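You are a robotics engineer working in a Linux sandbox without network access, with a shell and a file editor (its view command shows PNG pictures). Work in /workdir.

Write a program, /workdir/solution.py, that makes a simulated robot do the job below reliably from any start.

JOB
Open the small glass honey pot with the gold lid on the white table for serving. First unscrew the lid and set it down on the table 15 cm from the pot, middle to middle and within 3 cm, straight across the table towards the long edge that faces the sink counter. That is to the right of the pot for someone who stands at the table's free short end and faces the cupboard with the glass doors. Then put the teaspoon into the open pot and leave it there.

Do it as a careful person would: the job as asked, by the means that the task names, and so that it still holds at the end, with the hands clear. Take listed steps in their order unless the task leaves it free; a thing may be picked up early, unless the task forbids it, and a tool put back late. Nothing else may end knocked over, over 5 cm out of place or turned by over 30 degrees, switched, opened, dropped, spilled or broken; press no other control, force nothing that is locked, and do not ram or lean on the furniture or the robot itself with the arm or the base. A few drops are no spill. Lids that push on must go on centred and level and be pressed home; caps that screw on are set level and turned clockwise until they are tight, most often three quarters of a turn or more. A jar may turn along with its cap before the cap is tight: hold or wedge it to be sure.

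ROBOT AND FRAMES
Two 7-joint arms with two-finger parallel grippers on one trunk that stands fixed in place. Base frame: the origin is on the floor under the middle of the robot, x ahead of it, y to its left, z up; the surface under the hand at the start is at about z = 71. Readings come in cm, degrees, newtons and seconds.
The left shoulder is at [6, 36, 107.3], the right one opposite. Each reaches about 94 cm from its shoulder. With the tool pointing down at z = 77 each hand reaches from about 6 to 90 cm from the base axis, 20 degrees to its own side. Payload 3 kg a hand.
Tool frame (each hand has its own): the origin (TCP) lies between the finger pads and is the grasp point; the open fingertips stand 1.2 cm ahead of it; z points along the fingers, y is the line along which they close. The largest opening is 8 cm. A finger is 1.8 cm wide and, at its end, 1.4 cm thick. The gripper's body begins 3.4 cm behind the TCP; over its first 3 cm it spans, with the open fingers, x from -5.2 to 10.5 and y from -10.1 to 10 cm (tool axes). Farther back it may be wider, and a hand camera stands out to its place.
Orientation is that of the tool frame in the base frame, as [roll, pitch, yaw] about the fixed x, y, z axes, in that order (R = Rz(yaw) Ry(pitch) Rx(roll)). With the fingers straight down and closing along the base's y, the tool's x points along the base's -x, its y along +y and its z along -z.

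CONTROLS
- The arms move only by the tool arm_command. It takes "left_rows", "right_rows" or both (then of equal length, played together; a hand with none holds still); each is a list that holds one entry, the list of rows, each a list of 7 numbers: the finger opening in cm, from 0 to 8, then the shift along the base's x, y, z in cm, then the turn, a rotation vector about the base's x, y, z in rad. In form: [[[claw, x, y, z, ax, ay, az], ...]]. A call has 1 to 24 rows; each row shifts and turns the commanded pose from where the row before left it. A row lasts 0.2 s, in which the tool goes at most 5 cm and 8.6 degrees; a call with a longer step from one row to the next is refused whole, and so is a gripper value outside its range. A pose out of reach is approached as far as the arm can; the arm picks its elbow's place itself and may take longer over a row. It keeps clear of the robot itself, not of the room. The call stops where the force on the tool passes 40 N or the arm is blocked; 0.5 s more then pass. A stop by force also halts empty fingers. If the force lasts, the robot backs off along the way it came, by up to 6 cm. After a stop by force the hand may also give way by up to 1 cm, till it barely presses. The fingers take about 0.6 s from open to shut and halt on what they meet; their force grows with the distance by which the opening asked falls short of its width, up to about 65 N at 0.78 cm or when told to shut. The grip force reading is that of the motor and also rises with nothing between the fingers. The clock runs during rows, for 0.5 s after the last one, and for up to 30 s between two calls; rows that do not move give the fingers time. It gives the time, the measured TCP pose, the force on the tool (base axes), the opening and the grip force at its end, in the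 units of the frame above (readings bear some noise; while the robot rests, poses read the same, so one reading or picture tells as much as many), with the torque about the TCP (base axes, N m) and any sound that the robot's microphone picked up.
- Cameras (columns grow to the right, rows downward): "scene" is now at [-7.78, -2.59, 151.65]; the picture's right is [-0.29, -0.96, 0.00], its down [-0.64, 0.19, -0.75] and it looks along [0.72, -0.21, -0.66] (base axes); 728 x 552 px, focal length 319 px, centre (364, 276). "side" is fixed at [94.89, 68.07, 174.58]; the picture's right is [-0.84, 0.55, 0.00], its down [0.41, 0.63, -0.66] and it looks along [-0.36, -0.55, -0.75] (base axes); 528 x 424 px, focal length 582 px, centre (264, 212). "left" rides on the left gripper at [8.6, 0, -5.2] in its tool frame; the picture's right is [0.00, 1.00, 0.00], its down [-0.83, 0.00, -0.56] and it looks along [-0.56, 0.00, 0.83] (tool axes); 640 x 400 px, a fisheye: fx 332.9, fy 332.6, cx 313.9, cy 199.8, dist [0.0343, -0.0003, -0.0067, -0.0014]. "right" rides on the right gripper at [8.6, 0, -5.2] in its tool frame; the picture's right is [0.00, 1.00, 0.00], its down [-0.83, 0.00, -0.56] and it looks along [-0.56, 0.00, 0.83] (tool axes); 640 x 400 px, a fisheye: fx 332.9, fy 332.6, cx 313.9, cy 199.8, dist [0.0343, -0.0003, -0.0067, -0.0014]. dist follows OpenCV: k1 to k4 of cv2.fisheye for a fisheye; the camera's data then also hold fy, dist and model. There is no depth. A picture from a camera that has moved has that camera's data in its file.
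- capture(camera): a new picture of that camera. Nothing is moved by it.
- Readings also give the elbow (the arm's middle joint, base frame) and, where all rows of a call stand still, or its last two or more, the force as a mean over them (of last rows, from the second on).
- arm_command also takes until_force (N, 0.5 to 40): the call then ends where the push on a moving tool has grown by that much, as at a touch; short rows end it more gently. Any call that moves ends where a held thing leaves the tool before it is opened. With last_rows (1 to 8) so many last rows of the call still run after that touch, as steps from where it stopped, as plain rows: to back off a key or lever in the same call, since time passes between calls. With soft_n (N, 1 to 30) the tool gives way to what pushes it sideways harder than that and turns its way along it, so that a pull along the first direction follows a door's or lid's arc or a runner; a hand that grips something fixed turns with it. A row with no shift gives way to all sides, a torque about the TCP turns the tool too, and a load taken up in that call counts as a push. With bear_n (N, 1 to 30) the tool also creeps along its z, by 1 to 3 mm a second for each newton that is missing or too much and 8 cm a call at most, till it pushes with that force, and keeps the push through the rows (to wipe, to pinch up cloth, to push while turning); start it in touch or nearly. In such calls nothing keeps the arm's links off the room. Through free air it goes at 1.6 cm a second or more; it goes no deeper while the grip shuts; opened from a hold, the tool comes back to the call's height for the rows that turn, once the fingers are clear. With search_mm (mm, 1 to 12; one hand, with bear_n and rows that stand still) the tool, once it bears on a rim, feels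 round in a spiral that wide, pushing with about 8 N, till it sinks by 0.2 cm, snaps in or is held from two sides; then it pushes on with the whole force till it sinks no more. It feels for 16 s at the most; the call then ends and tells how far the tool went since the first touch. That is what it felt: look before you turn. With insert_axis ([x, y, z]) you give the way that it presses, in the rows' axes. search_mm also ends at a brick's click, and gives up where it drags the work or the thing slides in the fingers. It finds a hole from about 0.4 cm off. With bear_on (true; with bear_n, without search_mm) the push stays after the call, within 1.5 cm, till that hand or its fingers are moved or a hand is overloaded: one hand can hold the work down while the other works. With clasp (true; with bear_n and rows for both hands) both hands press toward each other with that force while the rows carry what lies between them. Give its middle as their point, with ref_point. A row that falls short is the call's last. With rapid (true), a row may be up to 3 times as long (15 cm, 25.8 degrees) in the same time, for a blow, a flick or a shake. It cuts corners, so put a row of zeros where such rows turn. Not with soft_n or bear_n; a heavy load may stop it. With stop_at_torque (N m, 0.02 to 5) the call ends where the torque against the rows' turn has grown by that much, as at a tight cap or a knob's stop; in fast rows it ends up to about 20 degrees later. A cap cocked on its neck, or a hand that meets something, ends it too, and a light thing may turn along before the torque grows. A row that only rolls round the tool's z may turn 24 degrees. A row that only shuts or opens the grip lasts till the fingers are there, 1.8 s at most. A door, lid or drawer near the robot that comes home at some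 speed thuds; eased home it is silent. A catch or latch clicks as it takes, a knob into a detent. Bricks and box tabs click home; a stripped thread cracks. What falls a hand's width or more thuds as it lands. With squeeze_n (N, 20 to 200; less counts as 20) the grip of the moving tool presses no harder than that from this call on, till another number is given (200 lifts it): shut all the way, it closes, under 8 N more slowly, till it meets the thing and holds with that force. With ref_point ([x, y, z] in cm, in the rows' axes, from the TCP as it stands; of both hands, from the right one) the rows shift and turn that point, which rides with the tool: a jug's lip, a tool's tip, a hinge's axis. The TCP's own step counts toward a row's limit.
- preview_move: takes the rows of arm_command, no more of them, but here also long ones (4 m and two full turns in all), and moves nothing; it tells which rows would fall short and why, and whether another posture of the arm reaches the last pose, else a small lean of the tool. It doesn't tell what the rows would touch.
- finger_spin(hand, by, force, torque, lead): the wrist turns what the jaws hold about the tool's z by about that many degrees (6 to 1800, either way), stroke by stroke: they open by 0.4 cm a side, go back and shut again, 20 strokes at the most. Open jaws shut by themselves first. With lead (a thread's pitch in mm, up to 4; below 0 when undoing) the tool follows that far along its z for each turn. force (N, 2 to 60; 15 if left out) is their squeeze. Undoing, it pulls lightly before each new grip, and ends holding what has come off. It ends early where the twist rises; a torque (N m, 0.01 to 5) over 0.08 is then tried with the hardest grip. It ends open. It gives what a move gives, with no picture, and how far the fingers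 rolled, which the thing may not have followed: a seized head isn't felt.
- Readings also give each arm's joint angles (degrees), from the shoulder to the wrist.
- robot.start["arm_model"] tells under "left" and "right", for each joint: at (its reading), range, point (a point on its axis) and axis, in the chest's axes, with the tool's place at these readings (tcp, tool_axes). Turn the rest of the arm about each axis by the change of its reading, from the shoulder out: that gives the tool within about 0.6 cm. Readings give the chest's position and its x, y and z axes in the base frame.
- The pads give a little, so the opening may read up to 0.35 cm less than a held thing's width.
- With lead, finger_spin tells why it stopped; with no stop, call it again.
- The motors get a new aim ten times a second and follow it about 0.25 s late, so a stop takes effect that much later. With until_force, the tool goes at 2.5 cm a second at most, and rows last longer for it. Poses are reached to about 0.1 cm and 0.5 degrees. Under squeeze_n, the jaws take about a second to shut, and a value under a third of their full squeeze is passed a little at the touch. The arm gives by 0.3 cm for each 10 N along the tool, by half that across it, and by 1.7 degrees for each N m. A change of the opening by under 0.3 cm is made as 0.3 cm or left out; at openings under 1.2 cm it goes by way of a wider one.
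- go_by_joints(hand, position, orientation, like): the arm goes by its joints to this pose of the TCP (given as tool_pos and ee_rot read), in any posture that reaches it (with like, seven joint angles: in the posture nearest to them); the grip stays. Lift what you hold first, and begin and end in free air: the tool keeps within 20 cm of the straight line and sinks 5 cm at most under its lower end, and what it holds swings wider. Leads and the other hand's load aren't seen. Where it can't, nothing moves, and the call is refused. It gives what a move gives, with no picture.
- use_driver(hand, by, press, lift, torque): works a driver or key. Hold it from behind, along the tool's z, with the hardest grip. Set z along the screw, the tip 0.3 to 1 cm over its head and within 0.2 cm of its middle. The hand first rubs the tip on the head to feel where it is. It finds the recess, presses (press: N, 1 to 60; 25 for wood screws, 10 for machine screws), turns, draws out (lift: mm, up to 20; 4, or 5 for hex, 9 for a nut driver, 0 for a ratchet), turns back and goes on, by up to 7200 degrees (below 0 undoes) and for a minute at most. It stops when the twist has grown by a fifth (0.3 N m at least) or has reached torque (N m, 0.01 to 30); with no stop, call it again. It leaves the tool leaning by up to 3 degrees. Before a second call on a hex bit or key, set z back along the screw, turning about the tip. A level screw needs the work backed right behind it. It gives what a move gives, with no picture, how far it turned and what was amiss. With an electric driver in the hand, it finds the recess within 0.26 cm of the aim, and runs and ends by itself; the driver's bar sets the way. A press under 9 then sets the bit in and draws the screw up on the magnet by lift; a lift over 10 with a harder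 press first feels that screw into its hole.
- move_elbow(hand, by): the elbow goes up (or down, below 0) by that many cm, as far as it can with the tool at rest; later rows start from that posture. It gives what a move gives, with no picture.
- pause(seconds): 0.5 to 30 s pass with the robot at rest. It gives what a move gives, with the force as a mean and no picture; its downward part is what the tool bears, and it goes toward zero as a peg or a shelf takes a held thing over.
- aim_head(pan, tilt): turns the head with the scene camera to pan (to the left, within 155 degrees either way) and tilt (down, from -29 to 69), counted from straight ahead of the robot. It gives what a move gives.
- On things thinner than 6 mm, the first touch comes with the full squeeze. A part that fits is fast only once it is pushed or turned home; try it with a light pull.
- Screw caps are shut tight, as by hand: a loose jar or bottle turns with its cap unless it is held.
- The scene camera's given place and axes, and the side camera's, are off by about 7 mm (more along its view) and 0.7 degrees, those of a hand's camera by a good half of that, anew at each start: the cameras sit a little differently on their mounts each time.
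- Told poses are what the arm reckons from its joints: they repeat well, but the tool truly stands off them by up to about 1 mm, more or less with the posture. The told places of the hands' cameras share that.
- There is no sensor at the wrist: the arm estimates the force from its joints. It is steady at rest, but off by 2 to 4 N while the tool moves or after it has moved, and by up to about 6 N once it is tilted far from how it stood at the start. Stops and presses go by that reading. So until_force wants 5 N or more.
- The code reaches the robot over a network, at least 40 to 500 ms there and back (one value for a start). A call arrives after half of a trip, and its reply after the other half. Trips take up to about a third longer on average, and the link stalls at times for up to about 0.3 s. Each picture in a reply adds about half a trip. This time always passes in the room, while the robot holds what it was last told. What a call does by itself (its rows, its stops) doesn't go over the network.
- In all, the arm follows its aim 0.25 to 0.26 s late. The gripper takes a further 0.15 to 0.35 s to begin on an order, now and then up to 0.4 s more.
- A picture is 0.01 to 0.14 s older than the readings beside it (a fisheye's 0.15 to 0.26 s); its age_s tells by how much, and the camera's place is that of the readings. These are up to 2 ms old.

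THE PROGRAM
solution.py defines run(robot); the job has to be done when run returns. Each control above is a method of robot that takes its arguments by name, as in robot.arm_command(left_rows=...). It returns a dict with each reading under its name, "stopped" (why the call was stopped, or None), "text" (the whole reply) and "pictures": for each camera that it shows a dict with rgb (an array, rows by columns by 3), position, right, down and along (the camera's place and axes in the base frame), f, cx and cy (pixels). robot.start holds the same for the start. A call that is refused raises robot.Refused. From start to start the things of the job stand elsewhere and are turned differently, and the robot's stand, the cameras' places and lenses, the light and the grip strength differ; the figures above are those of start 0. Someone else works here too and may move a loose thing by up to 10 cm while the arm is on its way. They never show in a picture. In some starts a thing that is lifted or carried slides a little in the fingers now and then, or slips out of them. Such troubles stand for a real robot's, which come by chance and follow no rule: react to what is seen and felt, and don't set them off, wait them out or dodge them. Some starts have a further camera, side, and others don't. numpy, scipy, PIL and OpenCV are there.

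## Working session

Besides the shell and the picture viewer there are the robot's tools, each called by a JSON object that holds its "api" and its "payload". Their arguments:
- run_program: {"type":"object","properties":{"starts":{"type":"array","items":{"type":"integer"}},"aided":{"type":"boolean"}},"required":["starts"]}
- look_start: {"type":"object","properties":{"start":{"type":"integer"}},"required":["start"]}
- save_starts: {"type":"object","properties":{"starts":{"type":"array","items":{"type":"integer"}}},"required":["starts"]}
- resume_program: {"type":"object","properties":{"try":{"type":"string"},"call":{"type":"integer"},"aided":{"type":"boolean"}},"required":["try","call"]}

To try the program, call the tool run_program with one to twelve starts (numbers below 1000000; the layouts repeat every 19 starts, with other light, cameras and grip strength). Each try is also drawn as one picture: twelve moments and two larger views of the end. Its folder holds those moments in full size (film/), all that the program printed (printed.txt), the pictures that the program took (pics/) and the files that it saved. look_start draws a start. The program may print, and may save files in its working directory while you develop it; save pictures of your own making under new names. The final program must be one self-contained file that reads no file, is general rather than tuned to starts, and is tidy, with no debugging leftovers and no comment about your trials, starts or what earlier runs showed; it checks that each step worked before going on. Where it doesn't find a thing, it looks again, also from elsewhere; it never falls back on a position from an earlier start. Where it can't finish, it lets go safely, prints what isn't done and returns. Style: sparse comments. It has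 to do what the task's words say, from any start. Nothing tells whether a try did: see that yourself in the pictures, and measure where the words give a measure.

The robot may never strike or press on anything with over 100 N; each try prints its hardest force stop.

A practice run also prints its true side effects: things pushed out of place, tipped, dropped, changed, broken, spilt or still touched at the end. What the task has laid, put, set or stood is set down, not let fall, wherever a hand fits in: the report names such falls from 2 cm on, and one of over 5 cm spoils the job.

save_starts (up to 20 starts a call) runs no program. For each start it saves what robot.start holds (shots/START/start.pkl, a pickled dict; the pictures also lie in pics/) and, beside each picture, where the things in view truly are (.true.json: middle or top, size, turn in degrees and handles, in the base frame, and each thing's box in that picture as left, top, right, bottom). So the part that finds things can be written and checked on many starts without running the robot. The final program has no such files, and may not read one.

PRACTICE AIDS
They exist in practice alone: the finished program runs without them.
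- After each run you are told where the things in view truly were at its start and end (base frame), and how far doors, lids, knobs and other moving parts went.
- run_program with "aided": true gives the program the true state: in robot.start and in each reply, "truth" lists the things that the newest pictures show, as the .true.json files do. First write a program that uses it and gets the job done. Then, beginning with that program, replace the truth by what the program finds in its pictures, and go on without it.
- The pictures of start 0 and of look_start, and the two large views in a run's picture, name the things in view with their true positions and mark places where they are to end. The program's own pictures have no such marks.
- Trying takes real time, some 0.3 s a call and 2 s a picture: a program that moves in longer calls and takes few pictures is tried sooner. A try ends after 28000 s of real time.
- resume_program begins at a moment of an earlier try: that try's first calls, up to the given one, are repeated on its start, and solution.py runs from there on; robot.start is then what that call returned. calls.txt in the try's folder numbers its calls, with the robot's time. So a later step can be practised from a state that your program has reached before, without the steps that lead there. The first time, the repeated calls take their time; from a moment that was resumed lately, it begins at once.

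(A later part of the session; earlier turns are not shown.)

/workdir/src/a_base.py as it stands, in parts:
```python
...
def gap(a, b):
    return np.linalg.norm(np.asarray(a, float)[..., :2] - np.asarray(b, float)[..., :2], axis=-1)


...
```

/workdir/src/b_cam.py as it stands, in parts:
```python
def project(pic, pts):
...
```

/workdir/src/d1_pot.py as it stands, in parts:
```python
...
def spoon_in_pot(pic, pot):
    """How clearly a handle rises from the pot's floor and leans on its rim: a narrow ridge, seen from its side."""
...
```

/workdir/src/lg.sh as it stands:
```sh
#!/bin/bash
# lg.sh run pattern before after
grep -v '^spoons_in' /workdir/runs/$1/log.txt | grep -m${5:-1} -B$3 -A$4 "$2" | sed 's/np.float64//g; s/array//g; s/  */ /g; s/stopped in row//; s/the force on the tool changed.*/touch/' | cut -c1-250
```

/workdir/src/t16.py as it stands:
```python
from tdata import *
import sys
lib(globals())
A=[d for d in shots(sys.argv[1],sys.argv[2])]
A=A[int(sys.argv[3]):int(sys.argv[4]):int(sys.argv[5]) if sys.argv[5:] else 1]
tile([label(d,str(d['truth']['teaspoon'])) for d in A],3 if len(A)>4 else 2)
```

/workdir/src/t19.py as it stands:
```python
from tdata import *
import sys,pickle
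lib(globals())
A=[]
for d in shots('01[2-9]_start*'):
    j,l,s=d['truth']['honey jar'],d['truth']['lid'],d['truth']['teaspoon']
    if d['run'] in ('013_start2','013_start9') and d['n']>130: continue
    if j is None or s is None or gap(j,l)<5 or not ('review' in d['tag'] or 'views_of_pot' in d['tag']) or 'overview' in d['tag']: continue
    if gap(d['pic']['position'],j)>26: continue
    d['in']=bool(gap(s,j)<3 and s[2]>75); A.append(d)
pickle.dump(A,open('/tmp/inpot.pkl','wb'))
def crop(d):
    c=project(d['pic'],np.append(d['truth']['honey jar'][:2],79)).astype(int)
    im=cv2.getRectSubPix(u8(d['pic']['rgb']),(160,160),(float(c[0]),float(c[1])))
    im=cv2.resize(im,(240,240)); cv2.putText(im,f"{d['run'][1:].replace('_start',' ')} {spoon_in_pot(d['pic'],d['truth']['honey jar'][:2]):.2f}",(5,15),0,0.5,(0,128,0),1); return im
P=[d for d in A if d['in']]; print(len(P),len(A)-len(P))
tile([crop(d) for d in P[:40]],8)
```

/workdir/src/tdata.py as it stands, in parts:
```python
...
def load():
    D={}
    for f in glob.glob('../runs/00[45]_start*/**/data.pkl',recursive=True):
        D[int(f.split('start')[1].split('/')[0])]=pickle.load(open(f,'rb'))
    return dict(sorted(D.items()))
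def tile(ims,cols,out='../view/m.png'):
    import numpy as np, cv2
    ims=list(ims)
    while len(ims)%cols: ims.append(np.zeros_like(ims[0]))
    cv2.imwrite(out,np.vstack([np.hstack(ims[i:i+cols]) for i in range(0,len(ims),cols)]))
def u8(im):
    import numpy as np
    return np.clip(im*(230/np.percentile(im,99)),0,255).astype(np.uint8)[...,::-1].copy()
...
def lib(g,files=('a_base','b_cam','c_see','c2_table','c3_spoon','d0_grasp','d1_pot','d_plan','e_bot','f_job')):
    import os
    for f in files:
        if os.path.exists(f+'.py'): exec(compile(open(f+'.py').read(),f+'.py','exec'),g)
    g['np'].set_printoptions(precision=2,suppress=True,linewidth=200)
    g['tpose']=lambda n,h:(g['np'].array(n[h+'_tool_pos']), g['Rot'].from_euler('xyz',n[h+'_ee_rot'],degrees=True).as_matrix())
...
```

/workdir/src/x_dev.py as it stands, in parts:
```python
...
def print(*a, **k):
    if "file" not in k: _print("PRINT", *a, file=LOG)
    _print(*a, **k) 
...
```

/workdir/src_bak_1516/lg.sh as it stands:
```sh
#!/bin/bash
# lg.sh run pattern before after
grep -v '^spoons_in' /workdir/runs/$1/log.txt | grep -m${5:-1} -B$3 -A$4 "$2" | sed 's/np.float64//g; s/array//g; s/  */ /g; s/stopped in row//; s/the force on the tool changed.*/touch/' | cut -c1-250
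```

```bash
cd /workdir/src; ./lg.sh 016_start26 "PRINT.*passed its" 16 6; grep "^begin\|^opening" ../runs/016_start26/log.txt | head -5 | cut -c1-330; echo; ./lg.sh 016_start22 "PRINT.*left the tool" 14 0; echo; ./lg.sh 016_start28 "PRINT.*left the tool" 8 0;  grep "^spoon_in_pot" ../runs/016_start28/log.txt | cut -c1-150; grep "^spoon_held" ../runs/016_start19/log.txt
```

```text
 58 109s arm_c right n8 [ 73.01 -15.74 81.32 -60.17 -25.1 ] w 7.62 F [-0.4 0. 0.3] q [ -0. 52. 16. 81. 14. 57. -118.]
 59 111s arm_c right n1 [ 73.04 -15.72 81.27 -60.01 -25. ] w 5.75 F [0.9 0.4 0.5] q [ 0. 52. 15. 81. 14. 57. -118.]
 60 115s arm_c right n12 [ 73.05 -15.71 81.35 0. -24.9 ] w 5.75 F [ 2.9 -1.3 3.4] q [ 7. 67. 17. 50. -9. 89. -161.]
 61 116s arm_c right n4 [ 73.07 -15.74 81.61 0. -24.7 ] w 5.75 F [ 5.3 -1.2 -9.5] q [ 6. 66. 17. 51. -9. 88. -161.]
pull 17.1
 62 118s arm_c right n3 [ 73.03 -15.67 81.35 0.1 -24.9 ] w 5.75 F [ 2.8 -1.8 2.3] q [ 7. 67. 17. 50. -9. 89. -161.]
 63 119s arm_c right n1 [ 72.98 -15.59 81.26 0.09 -24.9 ] w 7.64 F [ 0.7 -1.2 -0.1] q [ 6. 67. 17. 50. -8. 88. -161.]
 64 121s arm_c right n8 [ 73.05 -15.79 81.17 -60.3 -25.3 ] w 7.64 F [ 0.7 -0.4 0.1] q [ 0. 52. 15. 81. 14. 58. -118.]
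 65 123s arm_c right n1 [ 73.08 -15.71 81.22 -60.06 -25.3 ] w 5.82 F [ 0.5 0.2 -0.2] q [ 0. 52. 15. 80. 14. 58. -118.]
 66 126s arm_c right n12 [ 73.11 -15.67 81.32 -0.16 -24.9 ] w 5.82 F [ 0.9 -0.1 -0.8] q [ 7. 67. 17. 49. -9. 89. -161.]
 67 128s arm_c right n4 [ 73.09 -15.66 82.21 -0.34 -24.9 ] w 5.82 F [ 0.9 -0.5 -0.8] q [ 6. 66. 17. 50. -8. 89. -161.]
pull -0.1
 68 130s arm_c right n3 [ 73.02 -15.66 83.25 -0.24 -24.9 ] w 5.82 F [ 1.5 -0.5 -0.2] q [ 6. 65. 17. 51. -8. 90. -161.]
 69 130s arm_c right n1 [ 72.99 -15.47 85.16 0.23 -25.1 ] w 5.82 F [ 0.5 -1.1 -0.6] q [ 7. 64. 18. 50. -8. 92. -161.]
 70 133s arm_c right n9 [ 62.46 -26.24 84.02 -60.04 -25. ] w 5.8 F [0.2 0.6 0. ] q [ -10. 30. 15. 113. 19. 50. -130.]
 71 135s arm_c right n5 [ 63.35 -26.81 78.24 -60.03 -24.94] w 5.8 F [0.3 0. 2.3] q [ -12. 38. 17. 112. 20. 42. -134.] STOP  5 (right hand): the force on the tool passed its limit at 53 N (the readings are from after the
PRINT Looking again:  5 (right hand): the force on the tool passed its limit at 53 N (the readings are from after the stop) (hand on the other arm); the commanded pose is now the measured one
 72 140s arm_c right n19 [ 72.96 -15.61 82.08 -0.52 -25. ] w 5.8 F [-1.6 -1.3 10.2] q [ 6. 66. 18. 50. -10. 89. -160.]
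 73 141s arm_c right n4 [ 72.96 -15.61 82.01 -0.3 -24.9 ] w 5.8 F [ 0.6 -0.2 1.6] q [ 6. 66. 18. 51. -10. 89. -160.] STOP  3 (right hand): touch
 74 142s arm_c right n1 [ 72.92 -15.62 81.96 -0.25 -24.8 ] w 7.59 F [ 0.4 -0.7 0.7] q [ 6. 66. 19. 51. -9. 88. -160.]
 75 144s arm_c right n2 [ 72.9 -15.59 83.94 -0.3 -24.8 ] w 7.59 F [-0.2 -0.1 0. ] q [ 6. 64. 19. 52. -9. 90. -160.]
 76 146s arm_c right n6 [ 72.28 -15.57 101.07 0.13 -25. ] w 7.59 F [ 1.1 -1.5 0.2] q [ 7. 58. 20. 37. -9. 110. -159.]
 77 150s go_by right n [ 39.96 -43.94 105.93 -179.9 -0. ] w 7.59 F [-0.2 -0.2 -0.4] q [ -6. -36. -7. 154. -4. 61. -10.]
begin (0.0s) -> left cost 0.9 24 [[76.7, 11.1, 90.7, 240.0, 15.5]]
begin (0.0s) -> right cost 0.6 18 [[75.0, -15.8, 96.7, 180.0, 15.5]]
opening (0.2s) -> [1.9, 1.9]
begin (0.0s) -> left cost 1.9 7 [[61.5, -12.7, 89.0, -15.0, 86.0], [64.4, -13.4, 76.5, -15.0, 86.0], [72.8, -15.7, 76.5, -15.0, 86.0], [72.8, -15.7, 76.5, -15.0, 86.0]]
begin (0.0s) -> right cost 1.7 0 [[73.0, -15.4, 88.1, -60.1, -25.0], [73.0, -15.4, 81.1, -60.1, -25.0], [73.0, -15.4, 81.1, -0.1, -25.0], [73.0, -15.4, 85.1, -0.1, -25.0], [62.5, -26.3, 84.1, -60.1, -25.0], [62.5, -26.3, 72.6, -60.1, -25.0]]

 119 211s previ left n11 
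begin (0.0s) -> left cost 3.8 0 [[88.5, 29.6, 81.5, -46.0, 35.0], [88.5, 29.6, 72.5, -46.0, 35.0], [88.5, 29.6, 76.5, -46.0, 35.0], [79.2, 29.9, 91.0, -91.0, -10.0], [80.9, 11.1, 94.1, -136.0, -55.0], [80.9, 11.1, 82.5, -136.0, -55.0]]
 120 213s arm_c left n1 [ 70.19 23.45 100.96 -46.04 35. ] w 2.57 F [3.9 0.8 0.1] q [ 18. 13. -8. 118. 51. 28. 103.]
 121 215s arm_c left n10 [ 88.51 29.52 81.58 -46.1 34.9 ] w 2.57 F [1.8 1.5 1.5] q [ 7. 63. -7. 65. 53. 36. 99.]
 122 215s captu left
spoon_near (0.1s) -> ((([ 91.08, 26.67, -47. ]), (0.8245181277924978)), ([ 91. , 26.8, 71.7, -47. , 0. ]))
 123 217s arm_c left n3 [ 88.34 29.71 75.54 -46.53 35.1 ] w 2.57 F [0.9 2.6 1.3] q [ 5. 70. -5. 60. 54. 34. 97.]
 124 217s captu left
spoon_near (0.1s) -> ((([ 91.08, 26.67, -47. ]), (0.72675101846773)), ([ 91. , 26.8, 71.7, -47. , 0. ]))
 125 218s arm_c left n1 [ 88.29 29.61 73.71 -47.5 35. ] w 2.57 F [ 1.3 -0.8 1.6] q [ 5. 74. -4. 56. 53. 35. 96.]
 126 222s arm_c left n16 [ 88.33 29.64 72.56 -46.99 35. ] w 2.57 F [-0.4 0.6 3.6] q [ 5. 75. -4. 55. 53. 34. 96.] STOP  14 (left hand): touch
 127 223s arm_c left n1 [ 88.34 29.64 72.57 -46.99 35. ] w 0.68 F [1.7 0.4 2.1] q [ 5. 75. -4. 55. 53. 34. 96.]
 128 224s arm_c left n3 [ 88.24 29.57 76.44 -47.04 34.9 ] w 0.68 F [ 1.6 1.7 -0.4] q [ 5. 69. -5. 61. 53. 34. 97.]
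 129 226s arm_c left n9 [ 80.74 29.91 88.74 -84.01 -3. ] w 0.0 F [-1.2 0.4 -0.6] q [ 21. 51. -24. 72. 18. 61. 93.] STOP  8 (left hand): the held thing left the tool; the commanded pose is now the measured one SOUND thud, thud
PRINT Looking again:  8 (left hand): the held thing left the tool; the commanded pose is now the measured one

 67 120s arm_c right n1 [ 74.27 -12.02 80.96 -120.04 -24.9 ] w 5.78 F [2. 1.4 0.3] q [ 19. 45. 0. 96. 40. 25. -76.]
 68 124s arm_c right n13 [ 74.46 -12.05 81.33 -59.94 -24.9 ] w 5.78 F [0.6 1.9 0. ] q [ 10. 55. 6. 73. 21. 61. -118.]
 69 125s arm_c right n4 [ 74.41 -12.03 82.1 -60.04 -24.9 ] w 5.78 F [-0.4 -0.6 -1.2] q [ 10. 54. 6. 73. 21. 62. -118.]
pull 1.0
 70 126s arm_c right n4 [ 74.49 -11.93 83.39 -60.04 -24.9 ] w 5.78 F [ 2.2 1.1 -0.6] q [ 10. 53. 7. 73. 21. 63. -117.]
 71 128s arm_c right n1 [ 74.47 -12.01 85.08 -60.14 -24.9 ] w 5.78 F [ 1.7 1.6 -1.6] q [ 9. 52. 7. 74. 21. 64. -117.]
 72 129s arm_c right n6 [ 63.69 -22.58 84.12 -60.02 -25.1 ] w 5.78 F [ 2. 1.4 -1.6] q [ 3. 32. 6. 109. 26. 52. -131.]
 73 131s arm_c right n6 [ 63.89 -22.61 74.02 -59.96 -25.2 ] w 1.24 F [ 1.5 1. -0.4] q [ 3. 44. 6. 105. 28. 44. -135.] STOP  6 (right hand): the held thing left the tool; the commanded pose is now the measured one
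PRINT Looking again:  6 (right hand): the held thing left the tool; the commanded pose is now the measured one
spoon_in_pot (0.1s) -> (np.float64(0.1944138761923742), array([ 75. , -13.4,  78.2,  91. ,  80. ]))
spoon_in_pot (0.1s) -> (np.float64(0.39288462921268535), array([ 75. , -13.4,  78.2,  91. ,  80. ]))
spoon_in_pot (0.1s) -> (np.float64(0.458174036724484), array([ 75. , -13.4,  78.2,  91. ,  80. ]))
spoon_in_pot (0.1s) -> (np.float64(0.49350648780787165), array([ 75. , -13.4,  78.2,  91. ,  80. ]))
spoon_in_pot (0.1s) -> (np.float64(0.40288537677960845), array([ 75. , -13.4,  78.2,  91. ,  80. ]))
spoon_in_pot (0.1s) -> (np.float64(0.8179997401838789), array([ 75. , -13.4,  78.2,  91. ,  80. ]))
spoon_held (0.4s) -> (array([-0.25, -1.  ]), np.float64(0.33772341556287333))
spoon_held (0.3s) -> (array([-0.7,  2. ]), np.float64(0.37661248989700274))
spoon_held (0.4s) -> (array([0.15, 1.25]), np.float64(0.33530806343460123))
spoon_held (0.3s) -> (array([0.25, 1.25]), np.float64(0.3238074634584078))
spoon_held (0.4s) -> (array([-0.45, 13.25]), np.float64(0.43153027264861543))
```

```bash
cd /workdir/src; python t16.py 016_start19 insert 0 6
```

```text
(no output)
```

View /workdir/view/m.png

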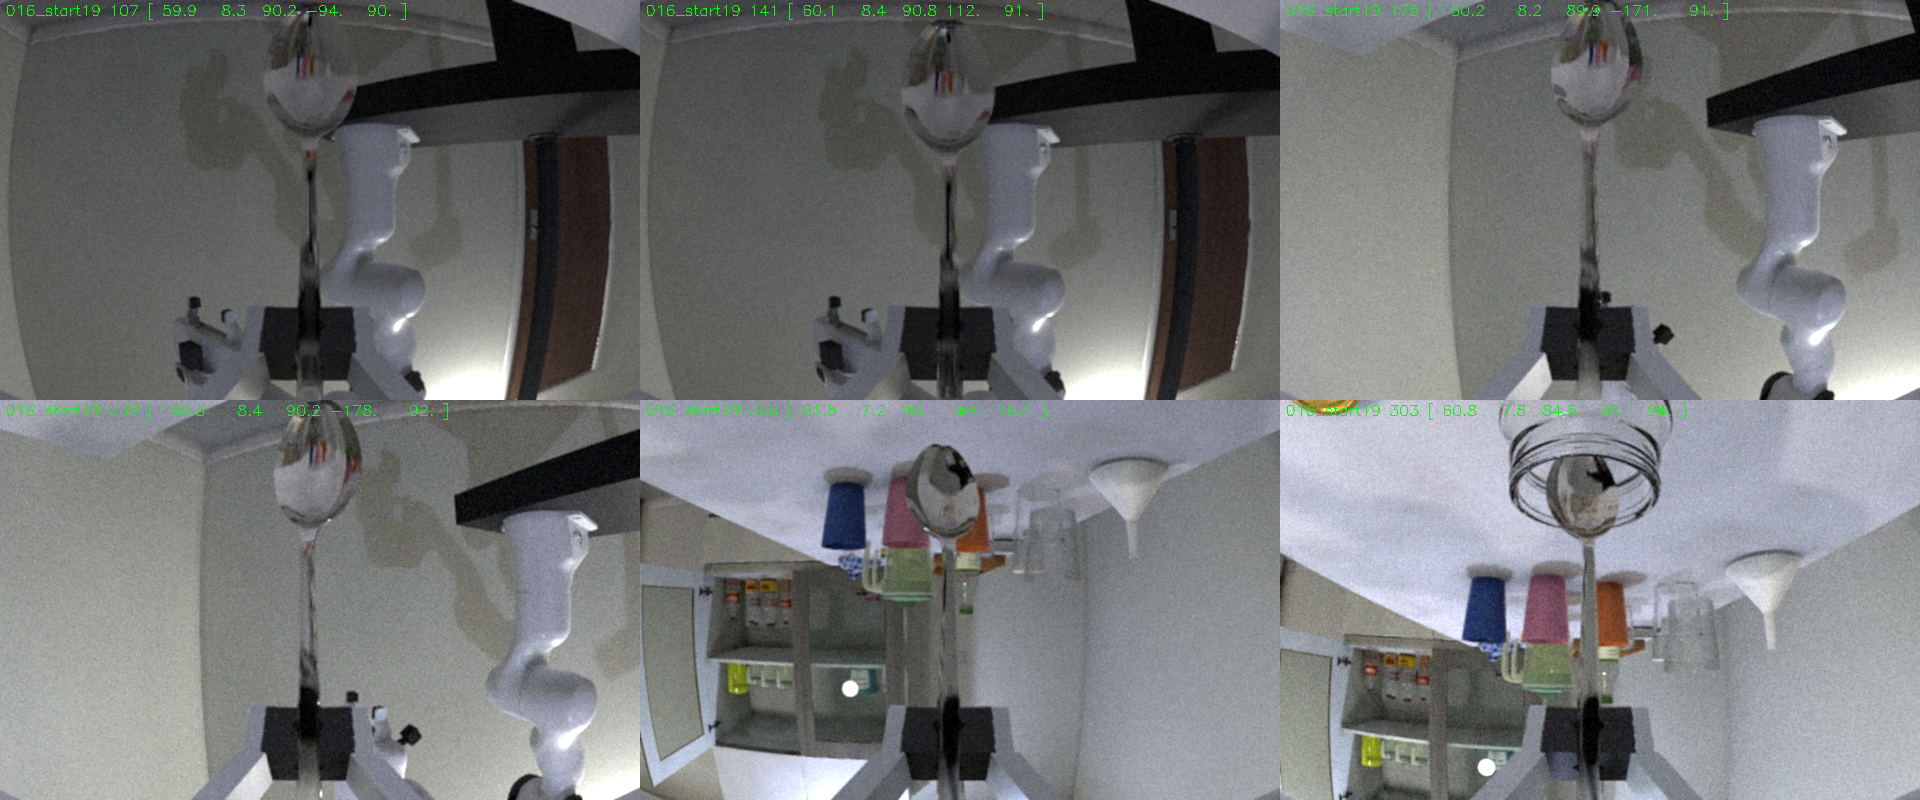

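```bash
cd /workdir/src; python t19.py >/dev/null; cat > t21.py <<'EOF'
from tdata import *
import sys,pickle
lib(globals())
A=pickle.load(open('/tmp/inpot.pkl','rb'))
def crop(d):
    c=project(d['pic'],np.append(d['truth']['honey jar'][:2],79)).astype(int)
    im=cv2.getRectSubPix(u8(d['pic']['rgb']),(160,160),(float(c[0]),float(c[1])))
    im=cv2.resize(im,(240,240)); cv2.putText(im,f"{d['run'][1:].replace('_start',' ')} {d['s']:.2f} b{gap(d['pic']['position'],d['truth']['honey jar']):.0f}",(5,15),0,0.5,(0,128,0),1); return im
for d in A: d['s']=spoon_in_pot(d['pic'],d['truth']['honey jar'][:2])
print('out',np.sort([d['s'] for d in A if not d['in']])[-10:])
P=[d for d in A if d['in'] and d['run'][:3]=='016' and gap(d['pic']['position'],d['truth']['honey jar'])>14]
N=sorted([d for d in A if not d['in']],key=lambda d:-d['s'])[:8]
tile([crop(d) for d in N+P[:24]],8)
EOF
python t21.py
```

```text
out [0.3  0.3  0.31 0.32 0.32 0.35 0.38 0.45 0.48 0.49]
```

View /workdir/view/m.png

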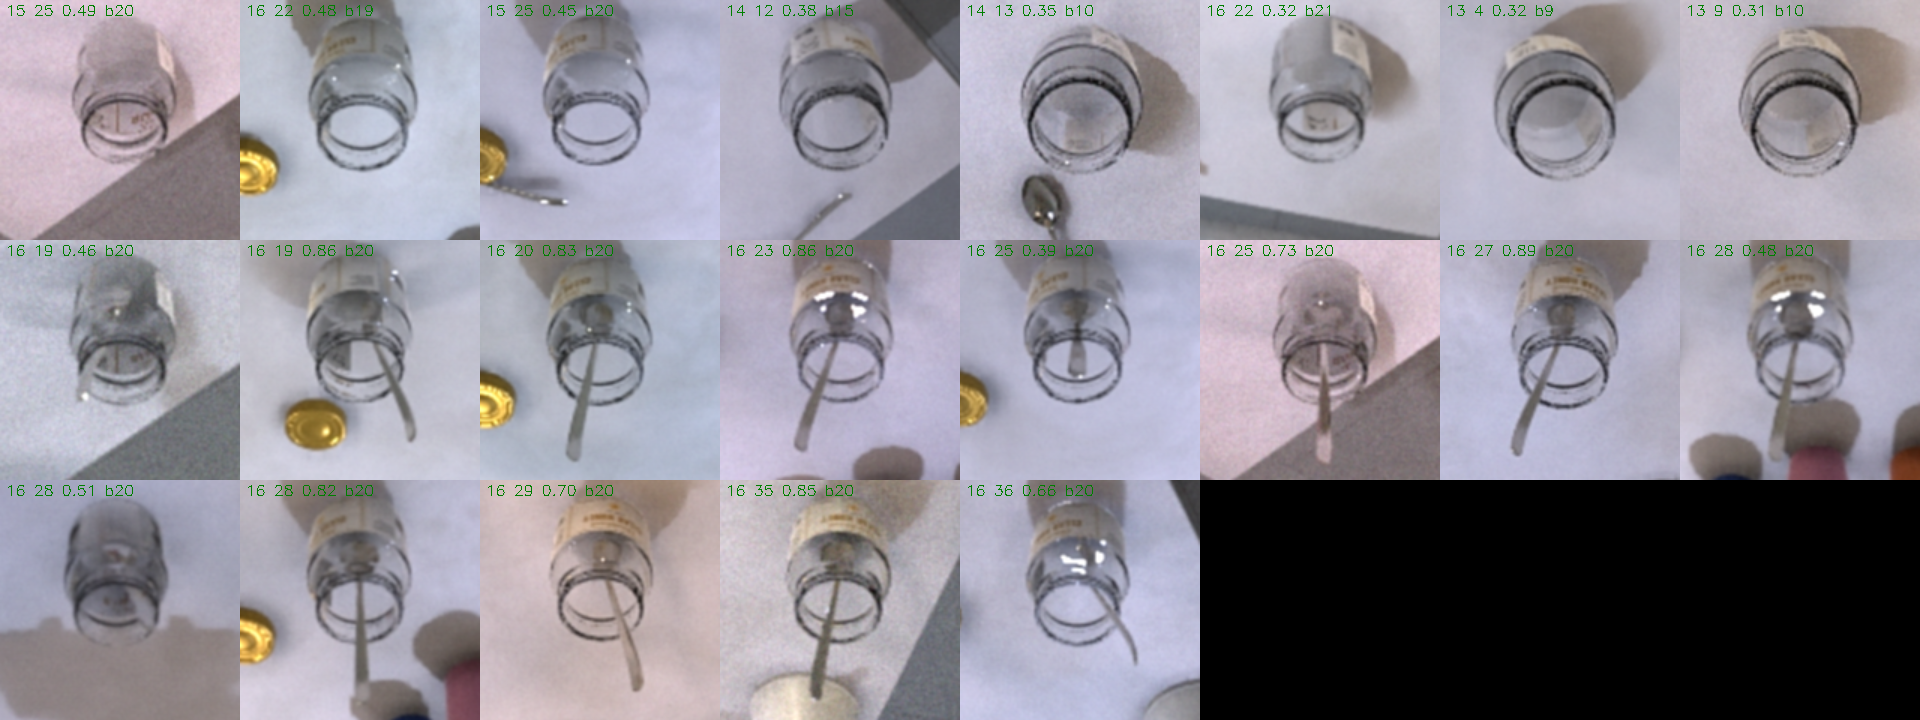

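```bash
cd /workdir/src; cat t6.py t7.py t8.py
```

```text
from tdata import *
import sys,time,os
lib(globals())
D=surveys()
cache=pickle.load(open('/tmp/tc.pkl','rb')) if os.path.exists('/tmp/tc.pkl') else {}
def why(P,p,things):
    f=finely(p.path[None],6.,25.); sp=placed(HAND,f[...,:3],axes_of(f))
    q=np.degrees(p.joints)
    print('    clutter',P.nearness(sp,[],f[...,:3]),'things',P.nearness(sp,things,f[...,:3]),'min',np.round(q.min(0)),'max',np.round(q.max(0)),'lowest',(sp[...,2]-sp[...,3]).min().round(1)); print(np.round(p.path[1:],1).tolist())
def show(p): return f'{p.side} c {p.cost:.1f} q {np.round(np.degrees(p.joints[-1]))}'
for s,d in D.items():
    if sys.argv[2:] and str(s) not in sys.argv[2:]: continue
    pot=np.array(d['truth']['honey jar']['centre']); sp=d['truth']['teaspoon']; sp=np.array([*sp['centre'][:2],sp['yaw']])
    grid=Grid([20,-70],[140,60],.5)
    if s not in cache:
        pics=views(globals(),d); T=Table(pics,pot); cache[s]=(T.__dict__,clutter(pics[:2],T,grid,pot_shape(pot)+spoon_shape(sp)))
        pickle.dump(cache,open('/tmp/tc.pkl','wb'))
    T=Table.__new__(Table); T.__dict__.update(cache[s][0])
    P=Planner({h:Arm(d['start'],h) for h in SIDES},T,grid,cache[s][1])
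    goal=pot+15*T.right
    t0=time.time()
    if 'o' in sys.argv[1]:
        pairs=P.opening(pot,goal,spoon_shape(sp))
        if pairs:
            c,h,t=pairs[0]
            print(s%19,f'open {c:.1f} t {time.time()-t0:.1f} way {gap(h.path[-1],h.path[-2]):.0f} az {h.path[-2,3]} {h.path[-1,3]}',show(h),'| top',t.path[1,3:],'goal' if gap(t.path[-1],goal)<.1 else 'temp',show(t))
        else: print(s%19,'open NONE')
    if 's' in sys.argv[1]:
        th=pot_shape(pot)+lid_shape(goal)
        t0=time.time(); A=P.standing(sp[None],pot,th); t1=time.time()
        msg=f'{s%19} stand t {t1-t0:.1f} '+(show(A[0])+f' skew {A[0].path[2,3]-sp[2]:.0f} turn {A[0].path[-1,3]-A[0].path[2,3]:.0f}' if A else 'NONE')
        if not A or A[0].cost>5:
            B=P.shifting(sp,pot,th)
            msg+=f' | shift t {time.time()-t1:.1f} '+(show(B[0])+f' {np.array(B[0].index)} {B[0].path[2]} {B[0].path[-2]}' if B else 'NONE')
        print(msg)
        if 'w' in sys.argv[1]:
            if A: why(P,A[0],th)
            if (not A or A[0].cost>5) and B: why(P,B[0],th)
from tdata import *
lib(globals())
for s,d in surveys().items():
    st=d['start']
    print(s,s%19,st['left_tool_pos'],st['left_ee_rot'],st['right_tool_pos'],st['right_ee_rot'],list(st['pictures']), [(k[:14],np.round(t['centre']).tolist(),t['size'][2]) for k,t in d['truth'].items() if 'centre' in t and k not in('lid','honey jar','teaspoon')][:4])
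from tdata import *
lib(globals())
A=[]
for s,d in surveys().items(): A.append((s,views(globals(),d),np.array(d['truth']['lid']['centre'])))
for s,d in load().items():
    pics=views(globals(),dict(start=d['start'],left=d['aleft'],right=d['aright'],scene=d['ascene'],now=d['now_a']))
    h,pic,p,R=d['lid']
    e=mount_error([(d['start']['pictures'][h],*tpose(d['start'],h)),(d['a'+h],*tpose(d['now_a'],h))])
    A.append((s,pics+[shifted(pic,p,R,e)],np.array(d['jar']['centre'])))
for s,pics,true in A:
    msg=f'{s}'
    for pic in pics:
        F=[(f[3](80.22),f[3](71.68),f) for f in lids(pic)]
        good=[f for f in F if gap(f[0][0],true)<3]; bad=[f for f in F if gap(f[0][0],true)>=3]
        if good:
            good.sort(key=lambda g:g[0][1]); g=good[0]; bad+=good[1:]; msg+=f' | e {gap(g[0][0],true):.2f} m {g[0][1]:.3f} low {g[1][1]:.2f} z {g[2][0][2]:.1f}'
        else: msg+=' | none'
        if bad: msg+=f' B {min(min(b[0][1],b[1][1]) for b in bad):.2f}'
    print(msg)
```

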